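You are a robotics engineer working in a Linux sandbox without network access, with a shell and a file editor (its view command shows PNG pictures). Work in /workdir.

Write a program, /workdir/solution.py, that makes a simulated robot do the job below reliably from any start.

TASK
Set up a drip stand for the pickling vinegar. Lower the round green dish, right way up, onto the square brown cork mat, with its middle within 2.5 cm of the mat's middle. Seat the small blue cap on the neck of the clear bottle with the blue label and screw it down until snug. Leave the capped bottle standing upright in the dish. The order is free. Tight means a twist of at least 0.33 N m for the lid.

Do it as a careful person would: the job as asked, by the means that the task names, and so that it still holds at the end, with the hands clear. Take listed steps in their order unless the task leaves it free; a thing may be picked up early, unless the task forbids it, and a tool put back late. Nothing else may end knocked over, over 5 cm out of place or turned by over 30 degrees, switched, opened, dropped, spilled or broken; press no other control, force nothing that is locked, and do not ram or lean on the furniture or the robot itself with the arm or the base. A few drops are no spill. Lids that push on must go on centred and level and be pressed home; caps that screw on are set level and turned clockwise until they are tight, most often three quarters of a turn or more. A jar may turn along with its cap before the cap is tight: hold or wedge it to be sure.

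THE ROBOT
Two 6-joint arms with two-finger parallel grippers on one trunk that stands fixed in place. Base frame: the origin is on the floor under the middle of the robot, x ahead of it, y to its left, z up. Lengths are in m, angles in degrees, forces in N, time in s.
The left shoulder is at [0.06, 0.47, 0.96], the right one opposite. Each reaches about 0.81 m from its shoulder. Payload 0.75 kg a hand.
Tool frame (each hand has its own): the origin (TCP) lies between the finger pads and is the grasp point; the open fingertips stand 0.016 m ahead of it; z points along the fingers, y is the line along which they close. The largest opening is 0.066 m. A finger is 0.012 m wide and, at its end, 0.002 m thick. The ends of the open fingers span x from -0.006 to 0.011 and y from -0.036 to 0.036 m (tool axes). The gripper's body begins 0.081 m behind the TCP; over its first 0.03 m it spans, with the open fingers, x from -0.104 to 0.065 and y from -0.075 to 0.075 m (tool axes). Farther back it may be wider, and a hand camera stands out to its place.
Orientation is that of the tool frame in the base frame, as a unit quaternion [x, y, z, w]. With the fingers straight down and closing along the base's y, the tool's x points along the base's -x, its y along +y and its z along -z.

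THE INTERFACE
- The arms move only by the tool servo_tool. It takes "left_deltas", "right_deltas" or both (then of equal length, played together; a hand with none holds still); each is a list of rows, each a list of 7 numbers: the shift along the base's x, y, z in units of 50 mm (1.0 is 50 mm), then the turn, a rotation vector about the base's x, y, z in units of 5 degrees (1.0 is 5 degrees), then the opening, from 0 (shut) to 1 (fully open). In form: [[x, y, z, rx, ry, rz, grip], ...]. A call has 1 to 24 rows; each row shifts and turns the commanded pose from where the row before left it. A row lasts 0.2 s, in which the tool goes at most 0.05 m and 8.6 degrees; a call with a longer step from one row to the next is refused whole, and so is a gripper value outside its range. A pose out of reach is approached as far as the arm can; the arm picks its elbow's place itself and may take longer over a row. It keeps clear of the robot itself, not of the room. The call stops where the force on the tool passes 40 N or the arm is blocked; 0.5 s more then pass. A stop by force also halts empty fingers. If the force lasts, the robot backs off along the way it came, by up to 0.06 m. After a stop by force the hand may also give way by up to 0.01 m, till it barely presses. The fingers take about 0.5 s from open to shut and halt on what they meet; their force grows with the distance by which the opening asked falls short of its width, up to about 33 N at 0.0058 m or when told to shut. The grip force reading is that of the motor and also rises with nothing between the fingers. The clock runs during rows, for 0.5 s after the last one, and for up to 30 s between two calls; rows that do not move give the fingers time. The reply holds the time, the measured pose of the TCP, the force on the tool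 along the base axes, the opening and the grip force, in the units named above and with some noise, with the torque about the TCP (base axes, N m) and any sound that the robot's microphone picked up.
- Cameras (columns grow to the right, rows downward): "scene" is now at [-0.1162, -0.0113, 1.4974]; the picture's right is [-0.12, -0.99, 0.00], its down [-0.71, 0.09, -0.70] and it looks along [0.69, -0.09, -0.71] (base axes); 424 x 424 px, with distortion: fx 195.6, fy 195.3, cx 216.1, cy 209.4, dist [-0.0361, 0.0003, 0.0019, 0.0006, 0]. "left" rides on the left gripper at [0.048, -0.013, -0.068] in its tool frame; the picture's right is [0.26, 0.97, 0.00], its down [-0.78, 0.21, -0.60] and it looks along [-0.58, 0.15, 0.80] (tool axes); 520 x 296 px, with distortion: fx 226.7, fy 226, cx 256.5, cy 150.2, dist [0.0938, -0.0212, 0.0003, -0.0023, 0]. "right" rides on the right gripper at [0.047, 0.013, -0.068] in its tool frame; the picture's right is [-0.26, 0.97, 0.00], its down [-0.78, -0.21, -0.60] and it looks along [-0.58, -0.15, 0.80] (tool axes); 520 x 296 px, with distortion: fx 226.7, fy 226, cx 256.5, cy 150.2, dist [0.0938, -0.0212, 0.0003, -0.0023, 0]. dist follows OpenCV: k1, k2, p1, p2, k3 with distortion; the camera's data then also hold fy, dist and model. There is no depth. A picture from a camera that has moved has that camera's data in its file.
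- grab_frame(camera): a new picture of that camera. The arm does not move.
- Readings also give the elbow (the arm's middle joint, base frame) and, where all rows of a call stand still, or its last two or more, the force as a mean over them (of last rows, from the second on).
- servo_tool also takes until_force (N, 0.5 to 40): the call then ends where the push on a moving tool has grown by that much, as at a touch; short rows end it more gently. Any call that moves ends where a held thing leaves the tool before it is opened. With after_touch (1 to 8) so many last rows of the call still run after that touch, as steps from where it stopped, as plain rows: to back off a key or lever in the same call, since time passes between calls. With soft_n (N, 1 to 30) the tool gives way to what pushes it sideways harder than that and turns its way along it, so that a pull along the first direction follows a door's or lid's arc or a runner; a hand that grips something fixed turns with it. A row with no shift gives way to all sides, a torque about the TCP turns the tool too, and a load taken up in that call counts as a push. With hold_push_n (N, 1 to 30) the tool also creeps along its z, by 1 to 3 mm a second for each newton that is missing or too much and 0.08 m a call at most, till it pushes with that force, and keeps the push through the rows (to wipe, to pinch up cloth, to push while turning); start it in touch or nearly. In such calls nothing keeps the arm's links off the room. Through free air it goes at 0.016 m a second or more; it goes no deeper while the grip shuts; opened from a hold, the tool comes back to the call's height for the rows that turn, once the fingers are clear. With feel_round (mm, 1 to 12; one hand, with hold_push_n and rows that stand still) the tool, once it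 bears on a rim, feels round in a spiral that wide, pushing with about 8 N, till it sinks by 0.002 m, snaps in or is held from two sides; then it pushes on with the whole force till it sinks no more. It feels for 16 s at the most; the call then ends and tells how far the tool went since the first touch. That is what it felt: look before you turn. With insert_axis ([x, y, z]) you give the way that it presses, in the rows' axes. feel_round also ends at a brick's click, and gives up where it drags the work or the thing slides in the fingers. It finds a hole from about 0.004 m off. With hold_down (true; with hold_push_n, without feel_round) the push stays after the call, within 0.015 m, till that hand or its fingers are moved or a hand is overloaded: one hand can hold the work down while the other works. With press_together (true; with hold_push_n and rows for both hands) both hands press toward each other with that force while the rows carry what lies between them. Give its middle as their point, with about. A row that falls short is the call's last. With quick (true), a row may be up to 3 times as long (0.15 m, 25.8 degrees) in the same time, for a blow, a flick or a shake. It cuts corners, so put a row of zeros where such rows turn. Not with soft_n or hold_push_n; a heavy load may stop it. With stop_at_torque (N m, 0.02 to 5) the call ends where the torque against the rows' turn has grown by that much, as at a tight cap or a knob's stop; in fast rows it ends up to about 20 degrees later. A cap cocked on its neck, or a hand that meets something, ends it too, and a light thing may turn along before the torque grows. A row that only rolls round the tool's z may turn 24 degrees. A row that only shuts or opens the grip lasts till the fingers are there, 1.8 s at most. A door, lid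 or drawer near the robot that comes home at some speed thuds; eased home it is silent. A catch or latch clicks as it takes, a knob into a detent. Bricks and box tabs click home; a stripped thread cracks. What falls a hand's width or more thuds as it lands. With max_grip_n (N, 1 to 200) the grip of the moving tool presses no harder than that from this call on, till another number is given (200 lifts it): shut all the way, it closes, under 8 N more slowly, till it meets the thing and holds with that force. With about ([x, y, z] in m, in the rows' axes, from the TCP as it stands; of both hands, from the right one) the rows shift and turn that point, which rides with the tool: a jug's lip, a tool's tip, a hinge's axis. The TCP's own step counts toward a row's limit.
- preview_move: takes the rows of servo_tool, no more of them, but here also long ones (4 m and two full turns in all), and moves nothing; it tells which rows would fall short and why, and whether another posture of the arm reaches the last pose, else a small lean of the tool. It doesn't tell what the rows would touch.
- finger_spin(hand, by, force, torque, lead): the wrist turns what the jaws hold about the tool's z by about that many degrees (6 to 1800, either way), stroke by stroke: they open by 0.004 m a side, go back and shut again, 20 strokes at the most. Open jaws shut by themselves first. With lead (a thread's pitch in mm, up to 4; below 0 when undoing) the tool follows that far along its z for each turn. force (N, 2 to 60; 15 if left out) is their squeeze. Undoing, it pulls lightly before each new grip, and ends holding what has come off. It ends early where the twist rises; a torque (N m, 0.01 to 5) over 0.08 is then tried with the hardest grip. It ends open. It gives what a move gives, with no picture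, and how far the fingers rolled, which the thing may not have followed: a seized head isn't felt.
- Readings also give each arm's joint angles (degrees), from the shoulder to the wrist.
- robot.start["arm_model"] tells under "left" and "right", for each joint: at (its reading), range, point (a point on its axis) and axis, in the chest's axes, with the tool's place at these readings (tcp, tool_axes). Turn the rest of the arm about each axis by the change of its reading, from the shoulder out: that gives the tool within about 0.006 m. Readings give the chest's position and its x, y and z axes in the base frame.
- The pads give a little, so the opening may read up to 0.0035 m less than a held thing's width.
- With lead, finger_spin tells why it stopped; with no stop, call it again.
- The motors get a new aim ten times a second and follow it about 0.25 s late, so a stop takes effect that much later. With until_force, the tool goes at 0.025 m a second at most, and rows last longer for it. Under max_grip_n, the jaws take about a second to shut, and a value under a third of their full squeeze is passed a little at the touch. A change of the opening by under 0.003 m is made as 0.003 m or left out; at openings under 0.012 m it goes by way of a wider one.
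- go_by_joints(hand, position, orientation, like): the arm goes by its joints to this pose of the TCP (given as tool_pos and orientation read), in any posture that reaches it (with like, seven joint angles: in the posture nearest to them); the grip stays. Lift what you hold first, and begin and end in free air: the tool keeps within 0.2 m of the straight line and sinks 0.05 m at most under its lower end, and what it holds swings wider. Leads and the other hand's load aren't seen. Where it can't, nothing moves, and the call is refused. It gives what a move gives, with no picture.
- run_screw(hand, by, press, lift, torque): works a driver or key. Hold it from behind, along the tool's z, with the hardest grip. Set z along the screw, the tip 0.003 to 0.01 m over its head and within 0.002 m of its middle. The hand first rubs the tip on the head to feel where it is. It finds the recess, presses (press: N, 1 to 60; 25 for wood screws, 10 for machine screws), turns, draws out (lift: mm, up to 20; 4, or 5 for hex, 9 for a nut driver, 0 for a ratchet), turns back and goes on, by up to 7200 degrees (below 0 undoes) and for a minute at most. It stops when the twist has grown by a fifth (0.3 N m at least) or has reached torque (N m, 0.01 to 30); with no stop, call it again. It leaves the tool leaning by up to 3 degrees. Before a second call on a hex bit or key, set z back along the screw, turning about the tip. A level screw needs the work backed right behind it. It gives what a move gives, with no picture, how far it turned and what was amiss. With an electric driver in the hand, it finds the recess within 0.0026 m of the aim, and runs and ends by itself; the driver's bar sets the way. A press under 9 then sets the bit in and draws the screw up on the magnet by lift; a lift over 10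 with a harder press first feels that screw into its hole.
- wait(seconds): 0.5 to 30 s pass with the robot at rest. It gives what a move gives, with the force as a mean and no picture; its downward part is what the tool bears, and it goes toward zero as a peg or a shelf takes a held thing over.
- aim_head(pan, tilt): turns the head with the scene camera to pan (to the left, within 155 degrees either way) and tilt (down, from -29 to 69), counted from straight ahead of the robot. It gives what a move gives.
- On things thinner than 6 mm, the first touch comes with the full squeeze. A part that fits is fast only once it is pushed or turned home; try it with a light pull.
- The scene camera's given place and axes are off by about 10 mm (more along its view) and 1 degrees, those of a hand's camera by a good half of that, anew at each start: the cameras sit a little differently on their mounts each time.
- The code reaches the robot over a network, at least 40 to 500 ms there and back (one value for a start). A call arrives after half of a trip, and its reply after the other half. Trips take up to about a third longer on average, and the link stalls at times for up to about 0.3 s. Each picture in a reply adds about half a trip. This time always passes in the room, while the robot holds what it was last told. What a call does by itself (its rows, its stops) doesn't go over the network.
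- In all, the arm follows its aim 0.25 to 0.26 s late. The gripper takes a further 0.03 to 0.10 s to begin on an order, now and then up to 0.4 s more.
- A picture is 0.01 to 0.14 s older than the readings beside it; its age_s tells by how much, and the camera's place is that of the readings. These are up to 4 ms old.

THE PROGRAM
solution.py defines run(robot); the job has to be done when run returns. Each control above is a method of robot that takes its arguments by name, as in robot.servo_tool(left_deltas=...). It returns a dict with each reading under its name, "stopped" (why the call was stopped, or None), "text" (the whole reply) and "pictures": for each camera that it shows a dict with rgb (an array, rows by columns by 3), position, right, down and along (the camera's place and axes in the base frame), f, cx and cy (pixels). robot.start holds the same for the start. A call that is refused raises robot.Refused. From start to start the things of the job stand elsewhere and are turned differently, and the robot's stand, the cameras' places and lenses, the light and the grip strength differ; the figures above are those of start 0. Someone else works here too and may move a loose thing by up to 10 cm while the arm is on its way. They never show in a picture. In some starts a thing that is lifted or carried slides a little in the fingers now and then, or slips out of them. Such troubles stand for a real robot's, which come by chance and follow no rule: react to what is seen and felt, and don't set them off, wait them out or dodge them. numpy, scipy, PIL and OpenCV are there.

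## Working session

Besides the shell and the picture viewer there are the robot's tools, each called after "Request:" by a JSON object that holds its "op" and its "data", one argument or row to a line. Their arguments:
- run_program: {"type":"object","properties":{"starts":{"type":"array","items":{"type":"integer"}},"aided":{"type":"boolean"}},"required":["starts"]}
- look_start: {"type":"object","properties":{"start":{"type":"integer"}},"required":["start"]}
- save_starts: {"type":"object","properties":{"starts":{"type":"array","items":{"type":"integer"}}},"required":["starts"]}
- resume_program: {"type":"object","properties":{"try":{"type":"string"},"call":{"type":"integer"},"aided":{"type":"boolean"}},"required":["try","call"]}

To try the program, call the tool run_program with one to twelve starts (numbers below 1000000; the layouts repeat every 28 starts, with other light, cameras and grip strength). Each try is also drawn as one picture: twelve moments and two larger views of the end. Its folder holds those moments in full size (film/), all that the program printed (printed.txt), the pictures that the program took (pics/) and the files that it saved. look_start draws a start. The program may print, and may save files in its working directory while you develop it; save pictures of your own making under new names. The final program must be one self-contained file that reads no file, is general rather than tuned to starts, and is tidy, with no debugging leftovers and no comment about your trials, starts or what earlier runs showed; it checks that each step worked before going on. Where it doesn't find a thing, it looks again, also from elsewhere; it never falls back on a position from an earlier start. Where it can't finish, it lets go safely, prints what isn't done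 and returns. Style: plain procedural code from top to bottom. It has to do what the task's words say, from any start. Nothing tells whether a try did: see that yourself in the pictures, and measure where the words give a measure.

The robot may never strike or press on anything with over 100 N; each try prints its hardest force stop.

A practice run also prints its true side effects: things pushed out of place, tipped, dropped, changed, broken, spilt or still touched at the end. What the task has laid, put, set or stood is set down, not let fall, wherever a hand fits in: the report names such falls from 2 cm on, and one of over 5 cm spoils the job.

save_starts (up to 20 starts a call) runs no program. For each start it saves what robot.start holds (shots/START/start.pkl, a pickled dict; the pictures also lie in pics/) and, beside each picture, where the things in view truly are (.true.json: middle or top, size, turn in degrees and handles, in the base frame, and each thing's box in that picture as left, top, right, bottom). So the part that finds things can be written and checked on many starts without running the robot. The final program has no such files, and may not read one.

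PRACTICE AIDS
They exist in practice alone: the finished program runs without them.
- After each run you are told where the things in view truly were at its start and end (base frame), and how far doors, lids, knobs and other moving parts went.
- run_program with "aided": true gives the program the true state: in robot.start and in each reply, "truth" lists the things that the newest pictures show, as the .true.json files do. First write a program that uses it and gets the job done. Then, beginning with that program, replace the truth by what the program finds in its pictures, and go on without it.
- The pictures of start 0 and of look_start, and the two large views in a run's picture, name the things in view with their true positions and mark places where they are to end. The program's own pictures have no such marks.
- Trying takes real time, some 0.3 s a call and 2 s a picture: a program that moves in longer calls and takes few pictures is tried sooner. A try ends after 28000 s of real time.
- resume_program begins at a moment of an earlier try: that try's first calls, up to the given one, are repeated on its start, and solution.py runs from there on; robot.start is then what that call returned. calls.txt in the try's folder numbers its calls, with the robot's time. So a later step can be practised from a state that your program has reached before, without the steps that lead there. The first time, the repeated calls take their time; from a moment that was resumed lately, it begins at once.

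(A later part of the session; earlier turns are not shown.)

```bash
cd /workdir && cat src/d_calib.py src/e_see.py
```

```text
# ---------------------------------------------------------------- cameras and their calibration

CELL = 0.002
GRID = np.stack(np.meshgrid(np.arange(0.18, 0.86, CELL), np.arange(-0.66, 0.72, CELL), [TOP],
                            indexing="ij"), -1)[:, :, 0]
CAMERAS = ("left", "right", "scene")


def modelled_pose(view):
    """The camera's place and axes: as given, with the joints' and the mount's offsets put in."""
    place, axes = view["given"]
    if view["camera"] in HANDS:
        place, axes = corrected(view["camera"], view["joints"], place, axes)
    mount = state["mounts"][view["camera"]]
    return place + axes @ mount[:3], axes @ turn(mount[3:])


def as_view(camera, picture):
    axes = Rotation.from_matrix(np.column_stack([picture["right"], picture["down"], picture["along"]])).as_matrix()
    place, joints = np.array(picture["position"]), None
    if camera in HANDS:
        tool_place, tool = read_pose(camera)
        place, joints = tool_place + tool @ CAMERA_ON_HAND[camera], read_joints(camera)
    view = {"camera": camera, "rgb": np.ascontiguousarray(picture["rgb"]), "given": (place, axes), "joints": joints,
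            "focal": np.array([picture["f"], picture.get("fy", picture["f"])]),
            "centre": np.array([picture["cx"], picture["cy"]]),
            "dist": np.array(picture.get("dist", np.zeros(5)), float)}
    view["place"], view["axes"] = modelled_pose(view)
    return view


def look(camera):
    return as_view(camera, call("grab_frame", camera=camera)["pictures"][camera])


def project(view, points):
    """Pixels (column, row) of points; far outside the picture for those it cannot show."""
    local = (points - view["place"]) @ view["axes"]
    depth = np.maximum(local[..., 2], 1e-6)
    x, y = local[..., 0] / depth, local[..., 1] / depth
    unseen = x * x + y * y > 3.0
    x, y = np.where(unseen, 0.0, x), np.where(unseen, 0.0, y)
    k1, k2, p1, p2, k3 = view["dist"]
    r2 = x * x + y * y
    gain = 1 + r2 * (k1 + r2 * (k2 + r2 * k3))
    pixels = np.stack([x * gain + 2 * p1 * x * y + p2 * (r2 + 2 * x * x),
                       y * gain + 2 * p2 * x * y + p1 * (r2 + 2 * y * y)], -1)
    return np.where(unseen[..., None], -1e4, pixels * view["focal"] + view["centre"])


def sample(image, pixels, outside=0.0):
    """The image's values at an array of pixels of any shape."""
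    flat = pixels.reshape(-1, 2).astype(np.float32)
    padded = np.zeros((len(flat) // 1024 + 1, 1024, 2), np.float32)
    padded.reshape(-1, 2)[:len(flat)] = flat
    values = cv2.remap(image, padded, None, cv2.INTER_LINEAR, borderValue=[outside] * 4)
    return values.reshape(-1, *image.shape[2:])[:len(flat)].reshape(pixels.shape[:-1] + image.shape[2:])


def blur(image, sigma):
    return cv2.GaussianBlur(image, (0, 0), sigma)


def grain_from_above(view):
    """The counter's grain redrawn from above with even contrast, and where it is usable."""
    red, green, blue = np.moveaxis(blur(view["rgb"].astype(np.float32), 2.0) + 1.0, -1, 0)
    stone = (red > 60) & (green > 0.6 * red) & (green < 1.08 * red) & (blue < 1.05 * red)
    stone = cv2.erode(stone.astype(np.float32), np.ones((5, 5), np.uint8))
    pixels = project(view, GRID)
    footprint = ((GRID - view["place"]) ** 2).sum(-1) / (view["place"][2] - TOP) / view["focal"][0]
    usable = ((sample(stone, pixels) > 0.9) & (footprint < 0.011)).astype(np.float32)
    grey = sample(blur(np.log(view["rgb"].astype(np.float32).mean(2) + 10.0), 0.5), pixels) * usable
    grain = usable * (blur(grey, 1.0) / (blur(usable, 1.0) + 1e-4) - blur(grey, 3.5) / (blur(usable, 3.5) + 1e-4))
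    return grain / np.sqrt(blur(grain * grain, 5.0) / (blur(usable, 5.0) + 1e-3) + 1e-5), usable


def match_grain(first, second, reach, half=12):
    """Rays of two views, each in its camera's axes, that meet the same spots of the counter."""
    (a, usable_a), (b, usable_b) = first["grain"], second["grain"]
    size = 2 * half + 1
    good = (cv2.blur(usable_a, (size, size)) > 0.9) & (cv2.blur(usable_b, (size, size)) > (0.9 if reach < 6 else 0.5))
    b = cv2.copyMakeBorder(b, reach, reach, reach, reach, cv2.BORDER_CONSTANT, value=0)
    found = []
    for i, j in np.argwhere(good[half:-half:half, half:-half:half]) * half:
        score = cv2.matchTemplate(b[i:i + size + 2 * reach, j:j + size + 2 * reach],
                                  a[i:i + size, j:j + size], cv2.TM_CCORR) / size ** 2
        r, c = np.unravel_index(score.argmax(), score.shape)
        if score[r, c] > 0.3 and min(r, c) > 0 and max(r, c) < 2 * reach:
            dr, dc = [0.5 * (s[0] - s[2]) / (s[0] - 2 * s[1] + s[2] - 1e-9)
                      for s in (score[r - 1:r + 2, c], score[r, c - 1:c + 2])]
            found.append([i, j, i + r + dr - reach, j + c + dc - reach])
    if len(found) < 10:
        return None
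    cells = np.array(found, float) + half
    _, agree = cv2.findHomography(cells[:, :2], cells[:, 2:], cv2.RANSAC, 1.5 if reach > 5 else 1.0)
    if agree is None or agree.sum() < min(16, max(10, 0.5 * len(cells))):
        return None
    rays = []
    for view, spots in ((first, cells[agree.ravel() > 0, :2]), (second, cells[agree.ravel() > 0, 2:])):
        local = (GRID[0, 0] + np.c_[spots * CELL, np.zeros(len(spots))] - view["place"]) @ view["axes"]
        rays.append(local / local[:, 2:])
    return rays


def transfer_error(first, second, rays_a, rays_b):
    """Pixel errors of matches carried over the counter, with their Jacobian in both poses."""
    way = rays_a @ first["axes"].T
    way *= ((TOP - first["place"][2]) / way[:, 2])[:, None]
    slide = np.eye(3) - (way / way[:, 2:])[:, :, None] * UP
    back = first["place"] + way - second["place"]
    local = back @ second["axes"]
    rays = local / local[:, 2:]
    lens = (np.eye(3)[:2] - rays[:, :2, None] * UP) / local[:, 2, None, None] @ second["axes"].T
    jacobian = np.concatenate([lens @ slide, -lens @ slide @ skew(way), -lens, lens @ skew(back)], 2)
    return (rays - rays_b)[:, :2] * second["focal"][0], jacobian * second["focal"][0]


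def adjust(views, matches):
    """Fit the views' poses, the joints' offsets and the cameras' mounts to the matches."""
    hand_spread = np.r_[np.radians([1.2, 0.4, 0.6, 3.0, 2.0, 3.0]), [0.005] * 3, np.radians([0.4] * 3)]
    spread = np.r_[hand_spread, hand_spread, [1e-6] * 6, [0.008] * 3, np.radians([0.8] * 3)]
    size = 36 + 6 * len(views)
    for sweep in range(7):
        known = np.concatenate([np.r_[state["offsets"][c], state["mounts"][c]] for c in CAMERAS])
        normal, slope = np.zeros((size, size)), np.zeros(size)
        normal[:36, :36], slope[:36] = np.diag(spread ** -2.0), known * spread ** -2.0
        for i, view in enumerate(views):
            camera = view["camera"]
            place, axes = modelled_pose(view)
            jacobian = np.zeros((6, 18))
            if camera in HANDS:
                tool, _, arm = forward(camera, view["joints"] + state["offsets"][camera])
                jacobian[:, :6] = -np.vstack([arm[:3] - skew(place - tool) @ arm[3:], arm[3:]])
            jacobian[:3, 6:9] = jacobian[3:, 9:12] = -axes
            jacobian[:, 12:] = np.eye(6)
            miss = np.r_[view["place"] - place, turn_vector(view["axes"] @ axes.T)]
            weight = np.repeat([0.0005, np.radians(0.06)], 3) ** -2.0
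            weight /= 1.0 + miss ** 2 @ weight / 30.0
            index = np.r_[12 * CAMERAS.index(camera) + np.arange(12), 36 + 6 * i + np.arange(6)]
            normal[np.ix_(index, index)] += jacobian.T * weight @ jacobian
            slope[index] += jacobian.T * weight @ miss
        for i, j, rays_i, rays_j in matches:
            miss, jacobian = transfer_error(views[i], views[j], rays_i, rays_j)
            error = np.linalg.norm(miss, axis=1) / 0.4
            weight = 0.4 ** -2.0 / (1.0 + (error / 3.0 if sweep < 3 else error ** 2 / 2.0))
            index = 36 + np.r_[6 * i + np.arange(6), 6 * j + np.arange(6)]
            normal[np.ix_(index, index)] += np.einsum("n,nka,nkb->ab", weight, jacobian, jacobian)
            slope[index] += np.einsum("n,nka,nk->a", weight, jacobian, miss)
        change = -np.linalg.solve(normal, slope)
        for camera, values in zip(CAMERAS, (known + change[:36]).reshape(3, 12)):
            state["offsets"][camera], state["mounts"][camera] = values[:6], values[6:]
        for view, values in zip(views, change[36:].reshape(-1, 6)):
            view["place"], view["axes"] = view["place"] + values[:3], turn(values[3:]) @ view["axes"]


def fit_views(views):
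    """Calibrate on these views; returns how many of each camera's views could be tied in."""
    for reach in (32, 10, 3, 3):
        for view in views:
            view["grain"] = grain_from_above(view)
        pairs = set()
        for i, view in enumerate(views):
            shared = [np.vdot(view["grain"][1], other["grain"][1]) * (other is not view) for other in views]
            for j in np.argsort(shared)[-5:]:
                pairs.add(tuple(sorted((i, j), key=lambda k: (views[k]["place"][2], k))))
        matches = [(i, j, *rays) for i, j in sorted(pairs)
                   if i != j and (rays := match_grain(views[i], views[j], reach))]
        adjust(views, matches)
    tied = {k for match in matches for k in match[:2]}
    return {camera: sum(views[k]["camera"] == camera for k in tied) for camera in CAMERAS}


def calibrate():
    """Photograph the counter from several postures, high over the things, and fit the errors."""
    views = [as_view(camera, picture) for camera, picture in state["reply"]["pictures"].items()]
    for x, y, z, pitch, roll in ((0.41, 0.47, 1.10, 0, 70), (0.41, 0.47, 1.10, 0, -70), (0.40, 0.47, 1.11, 45, 0),
                                 (0.30, 0.40, 1.22, 15, 50), (0.44, 0.22, 1.23, 30, 30), (0.42, 0.22, 1.23, 20, -40),
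                                 (0.33, 0.30, 1.21, 3, 0), (0.30, 0.47, 1.20, 0, 0)):
        goals = {}
        for hand, side in zip(HANDS, (1.0, -1.0)):
            place = np.array([x, side * y, z])
            goals[hand] = straight(hand, place, facing(hand, place, pitch, side * roll))
        follow(goals, rest=4)
        views += [look(hand) for hand in HANDS]
    views.append(look("scene"))
    tied = fit_views(views)
    if min(tied["left"], tied["right"]) < 5 or not tied["scene"]:
        raise Setback("the cameras could not be calibrated on the counter")
    balance_colours(views)


def begin(robot):
    state.clear()
    state.update(robot=robot, reply=robot.start, model=robot.start["arm_model"],
                 grip={hand: 1.0 for hand in HANDS}, lead={hand: np.zeros(6) for hand in HANDS},
                 held={hand: None for hand in HANDS},
                 offsets={camera: np.zeros(6) for camera in CAMERAS},
                 mounts={camera: np.zeros(6) for camera in CAMERAS})


# ---------------------------------------------------------------- finding things in pictures

# For each thing: the colour that marks it and the least score at which it counts as seen.
# The ring is the blue collar under the bottle's thread; the head is the ring with the cap on it.
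LOOKS = {"cap": ("bluish", 0.22), "dish": ("green", 0.18), "mat": ("cork", 0.3), "ring": ("bluish", 0.07),
         "head": ("bluish", 0.07), "open bottle": ("bluish", 0.12), "capped bottle": ("bluish", 0.12)}
NECK = {"open bottle": "ring", "capped bottle": "head"}
# Round things as circles (radius, height) whose hull is their outline.
PROFILE = {"cap": np.array([[CAP_RADIUS, 0.0], [CAP_RADIUS, CAP_HEIGHT - 0.0017], [CAP_RADIUS - 0.0017, CAP_HEIGHT]]),
           "head": np.array([[RING_RADIUS, RING_HEIGHT - 0.0025], [CAP_RADIUS, BOTTLE_HEIGHT + 0.003]]),
           "dish": np.array([[DISH_FOOT, 0.0], [DISH_RADIUS, DISH_HEIGHT]])}


def unit(v):
    return v / (np.linalg.norm(v, axis=-1, keepdims=True) + 1e-9)


def ramp(values, low, high):
    return np.clip((values - low) / (high - low), 0.0, 1.0)


def colours(view):
    """Maps, from 0 to 1, of the colours that matter; the counter's own colour is their reference."""
    if "colours" not in view:
        balanced = view["rgb"].astype(np.float32) * state["balance"][view["camera"]]
        red, green, blue = np.moveaxis(np.log(balanced + 8.0), -1, 0)
        cool, fresh = blue - red, green - red
        least = 0.0 if view["camera"] in HANDS else -0.35
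        view["colours"] = {"blue": ramp(cool, least, least + 0.45), "bluish": ramp(cool, -0.7, 0.6),
                           "green": ramp(fresh, -0.2, 0.08) * ramp(green - blue, -0.1, 0.05),
                           "cork": ramp(blur(fresh, 0.8), -0.25, -0.33) * ramp(fresh, -0.6, -0.45),
                           "stone": ramp(fresh, -0.5, -0.35) * ramp(cool, -0.2, -0.35)}
    return view["colours"]


def mean_colour(view, colour, points):
    return sample(colours(view)[colour], project(view, points)).mean(-1)


def outline(thing, view, poses):
    """Points of the thing's outline as this view would show it, and the outward directions there."""
    feet = poses[:, None, :3]
    if thing == "mat":
        angles = poses[:, 3:] / MAT_SIDE + np.repeat(np.arange(4) * np.pi / 2, 8)
        outward = np.stack([np.cos(angles), np.sin(angles), 0 * angles], -1)
        along = np.cross(UP, outward) * np.tile(np.linspace(-0.85, 0.85, 8), 4)[:, None]
        return feet + (outward + along) * MAT_SIDE / 2 + UP * MAT_THICK, outward
    height = RING_HEIGHT if thing == "ring" else PROFILE[thing][:, 1].mean()
    sight = unit(feet + UP * height - view["place"])
    side = unit(np.cross(sight, UP))
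    if thing == "ring":
        angles = np.radians(np.linspace(-100, 100, 21))[:, None]
        radial = np.cross(side, UP) * np.cos(angles) + side * np.sin(angles)
        return feet + UP * height + radial * (RING_RADIUS - 0.001), unit(np.cross(np.cross(UP, radial), sight))
    angles = (np.arange(32)[:, None] + 0.5) * np.pi / 16
    outward = side * np.cos(angles) + np.cross(side, sight) * np.sin(angles)
    level = np.linalg.norm(outward[..., :2], axis=-1, keepdims=True)
    circle = PROFILE[thing][np.argmax(level * PROFILE[thing][:, 0] + outward[..., 2:] * PROFILE[thing][:, 1], -1)]
    radial, ahead = outward * [1, 1, 0] / level, np.cross(UP, side)
    if thing == "head":
        radial -= 2 * ahead * np.maximum((radial * ahead).sum(-1, keepdims=True), 0.0) * (outward[..., 2:] < 0)
    return feet + radial * circle[..., :1] + UP * circle[..., 1:], outward


def label_score(view, poses):
    """How well a label, white and blue with the counter to both sides, fits a bottle standing there."""
    feet = poses[:, None, :3]
    side = unit(np.cross(feet - view["place"], UP))
    across, height = (a.reshape(-1, 1) for a in np.meshgrid([-1.0, -0.5, 0.0, 0.5, 1.0], np.linspace(0.02, 0.12, 6)))
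    inside = feet + UP * height + side * across * BOTTLE_RADIUS * 0.8
    beside = feet + UP * height + side * np.copysign(BOTTLE_RADIUS + 0.004 + 0.012 * np.abs(across), across)
    return mean_colour(view, "bluish", inside) - mean_colour(view, "bluish", beside)


def score(thing, view, poses, step):
    """How well the thing fits the view at each pose (x, y, z of its foot, and for the mat its turn)."""
    if thing in NECK:
        neck, label = score(NECK[thing], view, poses, step), label_score(view, poses)
        return np.sqrt(np.maximum(neck, 0.0) * np.maximum(label, 0.0))
    points, outward = outline(thing, view, poses)
    pixel = np.linalg.norm(points - view["place"], axis=-1, keepdims=True) / view["focal"][0]
    colour = LOOKS[thing][0]
    if thing == "ring":
        on, off = ([mean_colour(view, colour, points + outward * sign * distance) for sign in (-1, 1)]
                   for distance in (0.001, 0.004 + pixel))
        return np.mean(on, 0) - np.mean(off, 0)
    margin = outward * np.maximum(max(step, 0.0015), 1.5 * pixel)
    contrast = [mean_colour(view, colour, points - margin * share) - mean_colour(view, colour, points + margin * share)
                for share in (0.35, 1.0)]
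    return np.mean(contrast, 0) - (thing == "cap" and step > 0.002) * mean_colour(view, "blue", points + margin + outward * 0.005)


def search(thing, view, centre, spans, step):
    """The best pose on a grid about a centre, refined on ever finer grids, and its score.

    Each span is a direction of the search, as long as the search reaches to either side.
    """
    pose, spans = np.r_[centre, 0.0][:4], np.array(spans, float)
    counts = np.ceil(np.linalg.norm(spans, axis=1) / step)
    while step > 0.0002:
        ticks = np.meshgrid(*[np.arange(-n, n + 1) * step for n in counts])
        poses = pose + np.stack(ticks, -1).reshape(-1, len(spans)) @ unit(spans)
        scores = np.concatenate([score(thing, view, part, step) for part in np.array_split(poses, len(poses) // 4000 + 1)])
        pose, step, counts = poses[scores.argmax()], step / 3, [4] * len(spans)
    return pose, scores.max()


def see(thing, view, near=None, reach=0.12, foot=TOP):
    """Where the thing stands in this view, near a place or anywhere on the counter; None if unseen."""
    centre, reach = ((0.47, 0.0), (0.26, 0.62)) if near is None else (near, (reach, reach))
    spans = [[reach[0], 0, 0, 0], [0, reach[1], 0, 0]] + [[0, 0, 0, MAT_SIDE * np.pi / 4]] * (thing == "mat")
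    step = {"mat": 0.018, "dish": 0.008, "cap": 0.004}.get(thing, 0.003)
    pose, fit = search(thing, view, at(centre, foot), spans, step)
    state["fit"] = fit
    return pose if fit > LOOKS[thing][1] else None


def counter_edge(view):
    """The x of the counter's front edge, from the lower border of its stone."""
    places = np.arange(0.15, 0.45, 0.001)
    line = np.stack(np.meshgrid(places, np.linspace(-0.3, 0.3, 60), [TOP - TOP_THICK], indexing="ij"), -1)[:, :, 0]
    behind, before = ([mean_colour(view, "stone", line + [shift, 0.0, 0.0]) for shift in shifts]
                      for shifts in ((0.004, 0.02, 0.06, 0.1), (-0.004, -0.01, -0.02)))
    return places[np.argmax(np.mean(behind, 0) - np.mean(before, 0))]


def balance_colours(views):
    """Gains for each camera's red, green and blue that give the counter its usual colour."""
    state["balance"] = {}
    for camera in CAMERAS:
        stone = np.concatenate([sample(view["rgb"], project(view, GRID[view["grain"][1] > 0]))
                                for view in views if view["camera"] == camera])
        red_green_blue = np.median(stone, 0)
        state["balance"][camera] = np.float32([1.0, 0.79, 0.485] * red_green_blue[:1] / red_green_blue)
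```

```bash
cd /workdir && cat src/f_hands.py src/g_bottle.py src/i_dish.py src/x_main.py src/z_dbg.py
```

```text
# ---------------------------------------------------------------- going about with care

HIGH = 1.20
# Points on the outside of a hand, in its tool frame: the gripper's body and the open fingers.
HAND_HULL = np.array([[x, y, z] for x in np.linspace(-0.104, 0.065, 9) for y in np.linspace(-0.075, 0.075, 7)
                      for z in (-0.081, -0.11, -0.14, -0.17, -0.2)]
                     + [[x, side * y, z] for side in (-1, 1) for x, y, z in
                        ((0.0, 0.03, 0.016), (0.015, 0.04, -0.02), (-0.015, 0.04, -0.02),
                         (0.025, 0.06, -0.055), (-0.025, 0.06, -0.055))])
# Poses from which a hand's camera overlooks the counter: x, y to the hand's own side, roll.
LOOKOUTS = ((0.30, 0.47, 45.0), (0.30, 0.25, 0.0), (0.41, 0.40, 90.0), (0.22, 0.17, -20.0))


def width(hand):
    return state["reply"][hand + "_gripper_width"]


def move(hand, place, tool, stride=0.03, step=0.015):
    """Glide to a pose; a stop is passed over only while the hand keeps what it holds."""
    for _ in range(3):
        arrived = glide(hand, place, tool, stride, step)
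        check_hold(hand)
        if arrived:
            return
    raise Setback(f"the {hand} hand is held up on its way")


def check_hold(hand):
    held = state["held"][hand]
    if held and (width(hand) < held["least"] or "left the tool" in (state["reply"]["stopped"] or "")):
        state["held"][hand] = None
        raise Setback(f"the {held['name']} slipped out of the {hand} hand")


def grasp(hand, name, least, most):
    """Shut the fingers on a thing whose width lies between two limits."""
    found = set_grip(hand, 0.0)
    if not least <= found <= most:
        raise Setback(f"the {hand} hand did not get the {name}")
    state["held"][hand] = {"name": name, "least": least, "stand": tool_pose(hand)}


def release(hand, opening=OPENING):
    state["held"][hand] = None
    set_grip(hand, opening)


def set_down(hand, place, tool, opening=OPENING):
    """Lower what the hand holds gently till it stands, and open the fingers."""
    state["held"][hand]["stand"] = (place, tool)
    move(hand, place, tool, 0.01, 0.005)
    settle(hand, place, tool, 0.002, 2)
    release(hand, opening)


def aloft(hand, place, tool):
    """The pose over a place, higher than all things, with the hand leaning out as far as its reach asks."""
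    place, across = at(place, HIGH), np.cross(heading(hand, place), UP)
    for lean in np.radians(np.arange(0.0, 90.0, 5.0)):
        axes = turn(across * lean) @ tool
        if np.linalg.norm(place - 0.2 * axes[:, 2] - SHOULDER[hand]) < 0.58:
            joints = inverse(hand, place, axes)
            if joints is not None and joints[4] < np.radians(118.0):
                return place, axes
    raise Setback(f"the {hand} hand cannot get over {np.round(place[:2], 3)}")


def staging(hand, place):
    """The pose, high and short of a place, by way of which a hand turns from pointing down to level."""
    reach = np.clip(gap(place, SHOULDER[hand]) - 0.1, 0.28, 0.48)
    return at(SHOULDER[hand] + heading(hand, place) * reach, 1.26), facing(hand, place, 45.0)


def withdraw(hand):
    """Take the empty hand up and out of the way."""
    place, tool = tool_pose(hand)
    if tool[2, 2] > -0.5:
        if place[2] < HIGH - 0.03:
            move(hand, place - heading(hand, place) * 0.04 + UP * 0.09, tool, 0.05)
        swing(hand, *staging(hand, place))
    elif place[2] < HIGH - 0.02:
        if place[2] < TOP + 0.07:
            move(hand, at(place, TOP + 0.09), tool, 0.05)
        move(hand, *aloft(hand, place, tool), 0.12, 0.03)
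    home = at(SHOULDER[hand] + [0.24, 0.0, 0.0], HIGH + 0.02)
    swing(hand, home, facing(hand, home, 0.0))
    if state["grip"][hand] < 1.0:
        set_grip(hand, OPENING)


def let_go():
    """Put down what the hands hold where it can stand, and clear them away."""
    for hand in HANDS:
        try:
            if state["held"][hand]:
                place, tool = state["held"][hand]["stand"]
                move(hand, at(place, tool_pose(hand)[0][2]), tool)
                set_down(hand, place, tool)
        except (Setback, state["robot"].Refused) as trouble:
            print(f"While putting down: {trouble}.")
        try:
            release(hand, min(width(hand) + 0.025, OPENING))
            withdraw(hand)
        except (Setback, state["robot"].Refused) as trouble:
            print(f"While clearing away: {trouble}.")


def clearance(hand, poses, bottle):
    """The least room between the bottle and the hand or forearm at these poses; below 0 if out of reach."""
    room = 1.0
    for place, tool in poses:
        if inverse(hand, place, tool) is None:
            return -1.0
        forearm = place - 0.2 * tool[:, 2] - np.outer(np.linspace(0.0, 0.2, 8), heading(hand, place))
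        points = np.vstack([place + HAND_HULL @ tool.T] + [forearm + s for s in np.r_[np.eye(3), -np.eye(3)] * 0.035])
        height = points[:, 2] - bottle[2]
        beside = gap(points, bottle) - np.interp(height, [0.135, 0.193], [BOTTLE_RADIUS, RING_RADIUS])
        room = min(room, np.maximum(beside, height - BOTTLE_HEIGHT).min())
    return room


def find(thing, foot=TOP, hands=HANDS):
    """Look for a thing all over the counter: with the head's camera, then with the hands' from elsewhere."""
    pose = see(thing, look("scene"), foot=foot)
    for x, y, roll in LOOKOUTS:
        for hand in hands:
            if pose is None:
                side = np.sign(SHOULDER[hand][1])
                place = np.array([x, side * y, HIGH + 0.01])
                swing(hand, place, facing(hand, place, 0.0, side * roll))
                send({hand: []}, rest=2)
                pose = see(thing, look(hand), foot=foot)
                withdraw(hand)
        if pose is not None:
            return pose if thing == "mat" else pose[:3]
    raise Setback(f"the {thing} is nowhere to be seen")


# ---------------------------------------------------------------- the bottle

# Grips on the bottle: height over its foot, the hand's pitch, the bottle's axis in the tool frame, widths.
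NECK_GRIP = (0.200, 100.0, np.array([0.003, 0.0, 0.005]), (0.018, 0.029))
SHOULDER_GRIP = (0.163, 105.0, np.array([0.003, 0.0, 0.0]), (0.034, 0.058))


def bottle_pose(hand, foot, grip):
    """The hand's pose for a grip on a bottle that stands here."""
    height, pitch, offset, _ = grip
    tool = facing(hand, foot, pitch)
    return foot + UP * height - tool @ offset, tool


def take_bottle(hand, kind, foot, grip):
    """Come up to the bottle from the side, aiming anew on the way, and grip it; returns where it stands."""
    swing(hand, *staging(hand, foot))
    seen = see(kind, look("scene"), foot, foot=foot[2])
    if seen is not None and gap(seen, foot) > 0.012:
        foot = seen[:3]
        swing(hand, *staging(hand, foot))
    place, tool = bottle_pose(hand, foot, grip)
    swing(hand, at(place - heading(hand, foot) * 0.06, HIGH), tool)
    for _ in range(3):
        place, tool = bottle_pose(hand, foot, grip)
        move(hand, place - heading(hand, foot) * 0.06, tool, 0.06)
        settle(hand, place - heading(hand, foot) * 0.06, tool, 0.004, 2)
        seen = see(NECK[kind], look(hand), foot, 0.025, foot[2])
        if seen is None:
            raise Setback("the bottle is not where it was")
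        shift, foot = gap(seen, foot), seen[:3]
        if shift < 0.01:
            break
    place, tool = bottle_pose(hand, foot, grip)
    move(hand, place, tool)
    settle(hand, place, tool)
    seen = see(NECK[kind], look(hand), foot, 0.015, foot[2])
    if seen is None or gap(seen, foot) > 0.008:
        raise Setback("the bottle is not between the fingers")
    grasp(hand, "bottle", *grip[3])
    return seen[:3]


def carry_bottle(foot, lift):
    """Carry the bottle in the left hand so high over the counter, and stand it at a place."""
    start, axes = tool_pose("left")
    move("left", start + UP * lift, axes)
    settle("left", start + UP * lift, axes, 0.004, 3)
    place, tool = bottle_pose("left", foot, NECK_GRIP)
    over = at(place, start[2] + lift)
    move("left", over, tool)
    settle("left", over, tool, 0.003, 3)
    look("left"); look("scene")
    set_down("left", place - UP * 0.001, tool)
    withdraw("left")


# ---------------------------------------------------------------- the dish

WALL_PITCH, DISH_OPENING = 8.0, 0.032


def dish_pose(foot):
    """The right hand's pose astride the near wall of a dish that stands here."""
    place = foot - heading("right", foot) * (DISH_RADIUS - 0.003) + UP * (DISH_HEIGHT - 0.009)
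    for pitch in np.arange(WALL_PITCH, 30.0, 2.0):
        tool = facing("right", foot, pitch, -90.0)
        if np.linalg.norm(place + UP * 0.02 - 0.2 * tool[:, 2] - SHOULDER["right"]) < 0.59:
            break
    return place, tool


def take_dish(dish):
    for _ in range(3):
        place, tool = dish_pose(dish)
        swing("right", *aloft("right", place, tool))
        move("right", place - tool[:, 2] * 0.07, tool, 0.09, 0.03)
        settle("right", place - tool[:, 2] * 0.07, tool, 0.004, 2)
        seen = see("dish", look("right"), dish, foot=dish[2])
        if seen is None:
            raise Setback("the dish is not where it was")
        shift, dish = gap(seen, dish), seen[:3]
        if shift < 0.015:
            break
    place, tool = dish_pose(dish)
    set_grip("right", DISH_OPENING)
    settle("right", place - tool[:, 2] * 0.04, tool, 0.003)
    move("right", place, tool, 0.02, 0.01)
    settle("right", place, tool, 0.002)
    look("right")
    grasp("right", "dish", 0.001, 0.012)
    look("right"); look("scene")
    return dish


def place_dish():
    """Carry the dish by its wall to the middle of the mat."""
    dish, mat = find("dish"), find("mat")
    if off_mat(dish, mat) < 0.0:
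        dish = find("dish", TOP + MAT_THICK)
    take_dish(dish)
    mat = find("mat", hands=("left",))
    start, axes = tool_pose("right")
    move("right", start + UP * 0.025, axes)
    settle("right", start + UP * 0.025, axes, 0.004, 3)
    look("right"); look("scene")
    place, tool = dish_pose(at(mat, TOP + MAT_THICK))
    move("right", at(place, start[2] + 0.025), tool)
    settle("right", at(place, start[2] + 0.025), tool, 0.003, 3)
    look("right"); look("scene")
    set_down("right", place - UP * 0.001, tool, DISH_OPENING)
    move("right", place - tool[:, 2] * 0.045 - heading("right", place) * 0.005, tool)
    withdraw("right")
    view = look("scene")
    dish, mat = see("dish", view, mat, foot=TOP + MAT_THICK), see("mat", view, mat)
    if dish is None or mat is None or gap(dish, mat) > 0.014:
        raise Setback("the dish is not in the middle of the mat")


def stand_bottle():
    """Carry the capped bottle over the dish's wall and stand it on the dish's floor."""
    take_bottle("left", "capped bottle", find("capped bottle"), NECK_GRIP)
    dish = find("dish", TOP + MAT_THICK, ("right",))
    carry_bottle(dish + UP * DISH_FLOOR, MAT_THICK + DISH_HEIGHT + 0.022)
    bottle = see("capped bottle", look("scene"), dish, foot=dish[2] + DISH_FLOOR)
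    if bottle is None or gap(bottle, dish) > 0.02:
        raise Setback("the bottle is not seen standing in the dish")


# ---------------------------------------------------------------- the job

def run(robot):
    begin(robot)
    steps = [(calibrate, "the cameras are not calibrated"),
             (cap_bottle, "the cap is not screwed tight on the bottle"),
             (place_dish, "the dish is not on the middle of the mat"),
             (stand_bottle, "the bottle does not stand in the dish")]
    for done, (step, _) in enumerate(steps):
        for _ in range(TRIES):
            try:
                step()
                break
            except (Setback, robot.Refused) as trouble:
                print(f"Setback: {trouble}.")
                let_go()
        else:
            print("Not done: " + "; ".join(undone for _, undone in steps[done:]) + ".")
            return
    print("Done: the capped bottle stands in the dish on the mat.")


# ---- development wrapper
import pickle, traceback
LOG = []
class Spy:
    def __init__(self, robot):
        self.robot = robot; self.start = robot.start; self.Refused = robot.Refused
        LOG.append(('start', {}, robot.start))
    def __getattr__(self, name):
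        def f(**kw):
            r = getattr(self.robot, name)(**kw); LOG.append((name, kw, r)); return r
        return f
def odd(r):
    return [l for l in r['text'].split('\n') if not l.startswith(('left_', 'right_', 't:', 'chest', 'head', 'left joints', 'right joints'))]
_out = []
def note(*a):
    _out.append(f"[{len(LOG)-1}] " + ' '.join(str(np.round(x, 4)) if isinstance(x, (np.ndarray, float)) else str(x) for x in a))
def truth(name, fresh=True):
    r = call('grab_frame', camera='scene') if fresh else LOG[-1][2]
    for o in r.get('truth', []):
        if o['name'] == name and 'centre' in o and not (name == 'lid' and max(o.get('size', [0])) > 0.05):
            return o
_run = run
def run(robot):
    np.set_printoptions(suppress=True, linewidth=200)
    try:
        _run(Spy(robot))
    except Exception:
        note(traceback.format_exc()); print(traceback.format_exc())
    finally:
        open('notes.txt', 'w').write('\n'.join(_out) + '\n')
        pickle.dump(LOG, open('log.pkl', 'wb'))
        pickle.dump({k: v for k, v in state.items() if k != 'robot'}, open('state.pkl', 'wb'))
VERBOSE = False

NAME={'cap':'lid','dish':'nut dish','mat':'cork trivet','open bottle':'condiment bottle','capped bottle':'condiment bottle','head':'condiment bottle','ring':'condiment bottle'}
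def _last(name):
    for o in LOG[-1][2].get('truth') or []:
        if o['name'] == name and 'centre' in o and not (name == 'lid' and max(o.get('size', [0])) > 0.05): return o
_see = see
def see(thing, view, *a, **k):
    p = _see(thing, view, *a, **k); o = _last(NAME[thing])
    note('see', thing, view['camera'], None if p is None else p[:3], 'fit %.2f' % state['fit'],
         *(('err', np.round((p[:2] - o['centre'][:2]) * 1000, 1), 'tilt', o['tilt'], 'foot', o['foot_top_z'][0]) if o and p is not None else ('true', o['centre']) if o else ()))
    return p
_cih = cap_in_hand
def cap_in_hand():
    c = _cih(); o = _last('lid'); p, R = tool_pose('left')
    note('in hand', np.round(c * 1000, 1), 'fit %.2f' % state['fit'], *(('err', np.round((p + R @ c + UP * 0.009 - o['centre']) * 1000, 1), 'tilt', o['tilt']) if o else ()))
    return c
def _traced(name):
    f = globals()[name]
    def g(*a, **k):
        note('>', name, *[x for x in a if isinstance(x, str)])
        try: r = f(*a, **k)
        except Setback as e: note('!! SETBACK in', name, e); raise
        if name in ('grasp',): note('   width', width(a[0]), state['reply'][a[0] + '_grasp_force'])
        return r
    globals()[name] = g
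for _n in 'calibrate take_bottle carry_bottle take_cap park_cap seat_cap tighten regrip take_dish place_dish stand_bottle let_go grasp set_down'.split(): _traced(_n)
_call = call
def call(control, **arguments):
    r = _call(control, **arguments)
    if r.get('stopped') or (control != 'grab_frame' and any(w in r['text'] for w in ('out of reach', 'sound', 'short'))): note('   STOP', (r['stopped'] or '')[:110], ' '.join(odd(r))[:160])
    return r

def tnote(turned, rise):
    if turned < 200 and turned > 0: return
    extra = ()
    if state['robot'].start.get('truth'):
        call('grab_frame', camera='left'); c = _last('lid'); b = _last('condiment bottle')
        if c and b: extra = ('rel', (b['yaw'] - c['yaw']) % 360, 'byaw', b['yaw'], 'tilt', b['tilt'], c['tilt'], 'z', c['centre'][2], b['centre'][2])
    note('turn', turned, 'tw %.2f rise %.2f' % (twist(), rise), 'z %.4f' % tool_pose('left')[0][2], width('left'), width('right'), *extra)
```

```bash
cd /workdir && cat src/h_cap.py; cat build.sh summ.sh sub.py off.py
```

```text
# ---------------------------------------------------------------- the cap

CAP_GRIP_HEIGHT, CAP_OPENING = 0.021, 0.05
ROOM_FOR_HAND = 0.125


def off_mat(places, mat):
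    """How far places lie outside the mat's square; below 0 inside."""
    local = np.abs((places - mat[:3]) @ turn(UP * mat[3] / MAT_SIDE))[..., :2] - MAT_SIDE / 2
    return np.linalg.norm(np.maximum(local, 0.0), axis=-1) + np.minimum(local.max(-1), 0.0)


def off_path(places, start, end):
    """How far places lie from the straight way between two others."""
    return gap(places[..., None, :], np.linspace(start, end, 40)).min(-1)


def choose_workplace(bottle, cap, mat, edge):
    """Where the bottle stands flat, the left hand reaches over it and the right hand reaches its side."""
    spots = np.vstack([bottle, GRID[::2, ::2].reshape(-1, 3)])
    left, right = gap(spots, SHOULDER["left"]), gap(spots, SHOULDER["right"])
    usable = ((spots[:, 0] > edge + BOTTLE_RADIUS + 0.002) & (left < 0.425) & (left > 0.33) & (right < 0.785)
              & (off_mat(spots, mat) > BOTTLE_RADIUS + 0.005))
    if not usable.any():
        raise Setback("there is no free place that both hands reach")
    cost = (np.maximum(left - 0.38, 0.0) * 2.0 + np.maximum(right - 0.74, 0.0) + np.maximum(right - 0.77, 0.0) * 3.0 + 0.1 * gap(spots, bottle)
            + np.maximum(edge + 0.05 - spots[:, 0], 0.0) + np.maximum(0.05 - off_mat(spots, mat), 0.0)
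            + 0.04 * (gap(spots, cap) < ROOM_FOR_HAND) + 0.03 * (gap(spots, bottle) > 0.0))
    return spots[usable][cost[usable].argmin()]


def choose_parking(cap, bottle, workplace, edge):
    """A place for the cap near the left shoulder, away from the bottle's way to the workplace."""
    spots = GRID[::5, ::5].reshape(-1, 3)
    reach = gap(spots, SHOULDER["left"])
    usable = ((spots[:, 0] > edge + 0.06) & (reach > 0.26) & (reach < 0.42) & (spots[:, 1] < 0.5)
              & (off_path(spots, bottle, workplace) > ROOM_FOR_HAND + 0.02))
    if not usable.any():
        raise Setback("there is no free place for the cap")
    return spots[usable][gap(spots[usable], cap).argmin()]


def cap_approach(cap, bottle, leans):
    """The room beside the bottle and the tool axes of the best way down to the cap; the fingers close level."""
    place, choices = cap + UP * CAP_GRIP_HEIGHT, []
    for lean in leans:
        for angle in range(-150, 151, 15):
            tool = facing("left", cap, 0.0, angle) @ turn([0.0, np.radians(lean), 0.0])
            way = [(place, tool)] + between(place + UP * 0.04, tool, *aloft("left", place, tool), 0.05)
            room = clearance("left", way, bottle)
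            choices.append((min(room, 0.025) - 2e-4 * abs(lean) - 2e-5 * abs(angle), room, tool))
    return max(choices, key=lambda choice: choice[0])[1:]


def take_cap(cap, bottle, leans):
    """Pick the cap from above with the left hand, which may lean away from the bottle by one of these angles."""
    for _ in range(3):
        room, tool = cap_approach(cap, bottle, leans)
        if room < 0.003:
            raise Setback("the hand has no room at the cap")
        swing("left", *aloft("left", cap, tool))
        move("left", cap + UP * (CAP_GRIP_HEIGHT + 0.04), tool, 0.09, 0.03)
        settle("left", cap + UP * (CAP_GRIP_HEIGHT + 0.04), tool, 0.002)
        seen = see("cap", look("left"), cap)
        if seen is None:
            raise Setback("the cap is not where it was")
        shift, cap = gap(seen, cap), seen[:3]
        if shift < 0.012:
            break
        move("left", *aloft("left", *tool_pose("left")), 0.12, 0.03)
    set_grip("left", CAP_OPENING)
    place = cap + UP * (CAP_GRIP_HEIGHT - 0.007) - tool[:, 2] * 0.007
    settle("left", place + UP * 0.025, tool, 0.002)
    move("left", place, tool, 0.016, 0.008)
    settle("left", place, tool)
    seen = see("cap", look("left"), cap, 0.02)
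    if seen is None or gap(seen, cap) > 0.005:
        raise Setback("the cap is not between the fingers")
    grasp("left", "cap", 0.026, 0.035)
    return seen[:3]


def park_cap(cap, bottle, parking):
    cap = take_cap(cap, bottle, (0, 15, -15, 30, -30))
    start, tool = tool_pose("left")
    move("left", start + UP * 0.015, tool)
    place = start + parking - cap
    move("left", place + UP * 0.015, tool)
    settle("left", place + UP * 0.01, tool, 0.003, 3)
    set_down("left", place, tool, CAP_OPENING)
    withdraw("left")


def cap_in_hand():
    """Where the middle of the held cap's lower rim is, in the left hand's tool frame."""
    view, (place, tool) = look("left"), tool_pose("left")
    guess = place + tool[:, 2] * CAP_GRIP_HEIGHT
    sight = unit(guess - view["place"])
    side = unit(np.cross(sight, UP))
    pose, fit = search("cap", view, guess, np.c_[[side, np.cross(sight, side), sight], np.zeros(3)] * 0.01, 0.002)
    state["fit"] = fit
    if fit < 0.1:
        raise Setback("the cap is not to be seen in the hand")
    return (pose[:3] - place) @ tool


def seat_cap(bottle):
    """Bring the held cap over the neck and feel it down over the thread."""
    rim = bottle + UP * BOTTLE_HEIGHT
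    tool = facing("left", bottle, 0.0, -165.0)
    swing("left", *aloft("left", bottle - heading("left", bottle) * 0.04, tool))
    spying = rim + UP * (CAP_GRIP_HEIGHT + 0.018) - tool[:, 0] * 0.006
    move("left", spying, tool)
    settle("left", spying, tool, 0.003, 3)
    seen = see("ring", look("left"), bottle, 0.012)
    if seen is None:
        raise Setback("the bottle's neck is not to be seen from above")
    rim = seen[:3] + UP * BOTTLE_HEIGHT
    for spiral in (4, 6, 8):
        cap = cap_in_hand()
        place = rim - tool @ cap
        move("left", place + UP * 0.016, tool)
        settle("left", place + UP * 0.012, tool, 0.002, 3)
        settle("left", place + UP * 0.005, tool)
        look("left"); look("right")
        call("servo_tool", left_deltas=[[0.0] * 7] * 6, hold_push_n=6, feel_round=spiral)
        state["lead"]["left"] = np.zeros(6)
        check_hold("left")
        look("left"); look("right")
        if tool_pose("left")[0][2] < place[2] - 0.007:
            return place
    raise Setback("the cap does not go on the neck")


def twist():
    """The clockwise twist that the left hand reads."""
    return -np.dot(state["reply"]["left_moment"], read_pose("left")[1][:, 2])


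def roll(place, by):
    """Turn the left wrist clockwise while the hand is kept upright at a place."""
    goal, now = posture("left", place, facing("left", place, 0.0)), read_joints("left")
    goal[5] = now[5] - np.radians(by)
    follow({"left": np.linspace(now, goal, int(abs(by) / 5.0) + 2)[1:]}, rest=2)


def regrip(place):
    """Open the left hand, turn it back and take the cap anew."""
    release("left", CAP_OPENING)
    for back in (False, True):
        if back:
            roll(place, np.degrees(read_joints("left")[5]) - 60.0)
        tool = facing("left", place, 0.0, -np.degrees(read_joints("left")[5] + state["offsets"]["left"][5]))
        settle("left", place, tool)
    grasp("left", "cap", 0.026, 0.036)


def tighten(place):
    """Turn the seated cap clockwise, in ever finer steps, till the twist has risen well over its running value."""
    depth, turned, stiff, twists, running = tool_pose("left")[0][2], 0.0, 0.0, [], 0.0
    while turned < 800.0:
        if np.degrees(read_joints("left")[5]) < -160.0:
            regrip(at(place, depth))
        by = 30.0 if turned < 200.0 else 6.0 if np.mean(twists[-2:]) < running + 0.13 else 2.0
        roll(at(place, tool_pose("left")[0][2]), by)
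        check_hold("left")
        turned += by
        twists.append(twist())
        if by == 30.0:
            running = np.clip(np.median(twists), 0.03, 0.12)
        rise = np.mean(twists[-3:]) - running
        stiff = stiff + by if rise > 0.33 else 0.0
        tnote(turned, rise)
        if rise > 0.47 or stiff > 20.0:
            return turned
    raise Setback("the cap does not get tight")


def cap_bottle():
    """Screw the cap on, with the left hand, while the right hand holds the bottle on the counter."""
    bottle, mat, cap = find("open bottle"), find("mat"), find("cap")
    edge = counter_edge(look("scene"))
    workplace = choose_workplace(bottle, cap, mat, edge)
    note('PLAN edge', edge, 'W', workplace, gap(workplace, SHOULDER['left']), gap(workplace, SHOULDER['right']))
    if gap(cap, workplace) < ROOM_FOR_HAND or off_path(cap, bottle, workplace) < 0.06:
        parking = choose_parking(cap, bottle, workplace, edge)
        note('PARK', parking)
        park_cap(cap, bottle, parking)
        cap = parking
    if gap(bottle, workplace) > 0.0:
        take_bottle("left", "open bottle", bottle, NECK_GRIP)
        carry_bottle(workplace, 0.018)
    bottle = find("open bottle")
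    take_cap(cap, bottle, (0,))
    place, tool = tool_pose("left")
    move("left", place + UP * 0.04, tool)
    cap_in_hand()
    move("left", *aloft("left", place, tool), 0.12, 0.03)
    bottle = take_bottle("right", "open bottle", bottle, SHOULDER_GRIP)
    tighten(seat_cap(bottle))
    release("left")
    look("left"); look("right")
    withdraw("left")
    release("right")
    withdraw("right")


#!/bin/bash
# build.sh [exp file]: dev build; build.sh final: the deliverable
cd /workdir
if [ "$1" = final ]; then cat src/[a-x]_*.py > solution.py; 
elif [ -n "$1" ]; then cat src/[a-w]_*.py $1 src/z_dbg.py > solution.py
else cat src/[a-x]_*.py src/z_dbg.py > solution.py; fi
python3 -m py_compile solution.py && echo built
#!/bin/bash
# summ.sh run-number: what went amiss, and the last turn line
for d in runs/$1_start*; do echo "== $d"; grep -E 'SETBACK|STOP|None|Trace|Error' $d/notes.txt | grep -v 'it sank' | cut -c1-150 | awk '!s[$1]++' | head -${2:-12}; grep 'turn ' $d/notes.txt | sed -n '$p' | cut -c1-130; done
def sub(f,*pairs):
    s=open(f).read()
    for a,b in zip(pairs[::2],pairs[1::2]):
        assert a in s,(f,a); s=s.replace(a,b)
    open(f,'w').write(s)
import sys,time,pickle,glob,os
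for f in sorted(glob.glob('src/[a-w]_*.py')): exec(compile(open(f).read(),f,'exec'))
np.set_printoptions(precision=4,suppress=True,linewidth=160)
VERBOSE=False
def note(*a): print(*a)
class Rb: pass
def load(d,calibrated=True):
    L=pickle.load(open(d+'/log.pkl','rb')); rb=Rb(); rb.start=L[0][2]; begin(rb); views=[]
    if calibrated and os.path.exists(d+'/state.pkl'):
        s=pickle.load(open(d+'/state.pkl','rb')); state['offsets']=s['offsets']; state['mounts']=s['mounts']
    for k,(n,kw,r) in enumerate(L):
        if 'left_tool_pos' in r: state['reply']=r
        for c,p in r['pictures'].items():
            v=as_view(c,p); v['call']=k; v['truth']=r.get('truth'); v['reply']=state['reply']; views.append(v)
    if calibrated and 'balance' in s: state['balance']=s['balance']
    else:
        W=[v for v in views if v['call']<27]
        for v in W: v['grain']=grain_from_above(v)
        balance_colours(W)
    return L,views
NAME={'cap':'lid','dish':'nut dish','mat':'cork trivet','open bottle':'condiment bottle','capped bottle':'condiment bottle','head':'condiment bottle','ring':'condiment bottle'}
def tr(v,name):
    for o in v['truth'] or []:
        if o['name']==name and 'centre' in o and not (name=='lid' and max(o['size'])>0.05): return o
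def circ(c,r,n=48):
    a=np.linspace(0,2*np.pi,n); return np.array(c)+r*np.c_[np.cos(a),np.sin(a),0*a]
def crop(v,centre,half,sc,lines=(),gamma=1.0):
    c=project(v,np.array(centre,float)); M=np.array([[sc,0,(half-c[0])*sc],[0,sc,(half-c[1])*sc]])
    im=cv2.warpAffine(v['rgb'][:,:,::-1],M,(int(2*half*sc),)*2,flags=cv2.INTER_CUBIC)
    im=(255*(im/255.)**gamma).astype(np.uint8)
    for P,col in lines:
        px=project(v,P)@M[:,:2].T+M[:,2]
        if abs(px).max()<1e4: cv2.polylines(im,[np.round(px*16).astype(np.int32)],False,col,1,cv2.LINE_AA,4)
    if v['camera']!='scene': im=im[::-1,::-1].copy()
    cv2.putText(im,f"{v.get('call','')} {v['camera']}",(3,14),0,0.5,(0,255,255),1)
    return im
def sheet(ims,cols,out='pics/a.png'):
    h=max(i.shape[0] for i in ims); w=max(i.shape[1] for i in ims)
    S=np.zeros((h*((len(ims)+cols-1)//cols),w*cols,3),np.uint8)
    for k,i in enumerate(ims): S[k//cols*h:k//cols*h+i.shape[0],k%cols*w:k%cols*w+i.shape[1]]=i
    cv2.imwrite(out,S)
```

```bash
cd /workdir; cat t10.py t22.py t31.py t23.py t29.py t30.py t26.py
```

```text
from off import *
d=sys.argv[1]; L,V=load(d); h=sys.argv[2]; a,b=int(sys.argv[3]),int(sys.argv[4])
for k in range(a,min(b,len(L))):
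    n,kw,r=L[k]
    if 'left_tool_pos' not in r: continue
    state['reply']=r
    odd=[l for l in r['text'].split('\n') if not l.startswith(('left_', 'right_', 't:', 'chest', 'head', 'left joints', 'right joints'))]
    print(k,n,round(r['t'],1),np.round(tool_pose(h)[0],4),r[h+'_joint angles'],r[h+'_ft_force'],r[h+'_gripper_width'],r['stopped'],' '.join(odd)[:200])
from off import *
L,V=load(sys.argv[1]); ims=[]
for v in V:
    if v['call'] in map(int,sys.argv[2:]):
        im=v['rgb'][:,:,::-1]
        if v['camera']!='scene': im=im[::-1,::-1].copy()
        cv2.putText(im,f"{v['call']} {v['camera']}",(3,14),0,0.5,(0,255,255),1); ims.append(im)
sheet(ims,3)
from off import *
ims=[]
for th in LOOKS: LOOKS[th]=(LOOKS[th][0],-1)
for arg in sys.argv[1:]:
    d,th,calls=arg.split(':'); L,V=load('runs/'+d)
    for v in V:
        if v['call'] in map(int,calls.split(',')):
            o=tr(v,NAME[th]); p=see(th,v,o['centre'],0.015,o['foot_top_z'][0]); P=outline(th,v,p[None])[0][0]; print(v['call'],np.round((p[:2]-o['centre'][:2])*1000,1),state['fit'])
            c=P.mean(0); half=0.033*226/np.linalg.norm(v['place']-c)*(2.5 if th=='dish' else 1)
            w=dict(v); w['rgb']=np.repeat((colours(v)[LOOKS[th][0]]*255).astype(np.uint8)[...,None],3,2)
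            ims+=[crop(v,c,half,125.2/half,[],0.7)[:250,:250],crop(w,c,half,125.2/half,[(P,(0,0,255))])[:250,:250]]
sheet(ims,6)
from off import *
import json
def shot(s):
    rb=Rb(); rb.start=pickle.load(open(f'shots/{s}/start.pkl','rb')); begin(rb)
    V=[as_view(c,rb.start['pictures'][c]) for c in CAMERAS]
    for v in V: v['grain']=grain_from_above(v); v['truth']=json.load(open(f'shots/{s}/pics/000_{v["camera"]}.true.json'))['things']
    balance_colours(V); return V
if __name__=='__main__':
  for s in range(40):
    v=shot(s)[2]; out=f'{s:2d}'; t0=time.time()
    for th in sys.argv[1:]:
        LOOKS[th]=(LOOKS[th][0],-1); p=see(th,v); o=tr(v,NAME[th])
        out+=f" | {th} {np.round((p[:2]-o['centre'][:2])*1000).astype(int)!s:12} {state['fit']:.2f}"
    print(out,round(time.time()-t0,1))
from t23 import *
out=[]
for s in range(40):
    v=shot(s)[2]; o=tr(v,'lid'); m=tr(v,'cork trivet'); p=see('mat',v); d=see('dish',v); f=state['fit']
    e=counter_edge(v)-(p[0]-m['centre'][0]); out.append((round((e-(o['centre'][0]-.12))*1000),round(float(f),2)))
print(out)
from off import *
import json
rb=Rb(); rb.start=pickle.load(open('shots/0/start.pkl','rb')); begin(rb)
for s in map(int,sys.argv[1:]):
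    T=json.load(open(f'/workdir/shots/{s}/pics/000_scene.true.json'))['things']; g=lambda n:[o for o in T if o['name']==n and 'centre' in o and not (n=='lid' and max(o['size'])>.05)][0]
    cap=at(g('lid')['centre'],TOP); b=at(g('condiment bottle')['centre'],TOP); mat=np.r_[at(g('cork trivet')['centre'],TOP),np.radians(g('cork trivet')['yaw'])*MAT_SIDE]; edge=cap[0]-.12
    W=choose_workplace(b,cap,mat,edge); out=f"{s} W {W[:2]} l {gap(W,SHOULDER['left']):.3f} r {gap(W,SHOULDER['right']):.3f} edge {W[0]-edge:.3f} mat {off_mat(W,mat):.3f} cap {gap(W,cap):.3f} carry {gap(W,b):.2f}"
    if gap(cap,W)<ROOM_FOR_HAND or off_path(cap,b,W)<.06:
        P=choose_parking(cap,b,W,edge); room,tool=cap_approach(cap,b,(0,15,-15,30,-30)); out+=f" PARK {P[:2]} room {room:.3f} lean {np.degrees(np.arccos(-tool[2,2])):.0f} ok {inverse('left',P+UP*.03,tool) is not None}"; cap=P
    room,tool=cap_approach(cap,W,(0,)); print(out,f'room {room:.3f}')
from off import *
def recal(d):
    L,V=load(d,False); fit_views([v for v in V if v['call']<27])
    print({c:np.round(state['mounts'][c][:3]*1000,1) for c in CAMERAS})
    s={'offsets':state['offsets'],'mounts':state['mounts'],'balance':state['balance']}
    pickle.dump(s,open(d+'/state.pkl','wb'))
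if __name__=='__main__':
    L,V=load('runs/012_start12'); print(state['mounts'])
    for k in (0,12,68):
        for c,p in L[k][2]['pictures'].items():
            if c in HANDS:
                v=[v for v in V if v['call']==k and v['camera']==c][0]; state['reply']=v['reply']; P,R=read_pose(c); print(k,c,(np.array(p['position'])-P)@R)
    ims=[]
    for v in V:
        if v['call'] in (12,21,68,75,81,112) and v['camera']=='left':
            o=tr(v,'lid'); LOOKS['cap']=('blue',-1); p=see('cap',v,o['centre'],0.03,o['foot_top_z'][0]); P=outline('cap',v,p[None])[0][0]
            w=dict(v); w['rgb']=np.repeat((colours(v)['blue']*255).astype(np.uint8)[...,None],3,2)
            ims+=[crop(v,o['centre'],70,2.5,[(P,(0,0,255))]),crop(w,o['centre'],70,2.5,[(P,(0,0,255))])]
    sheet(ims,4)
```

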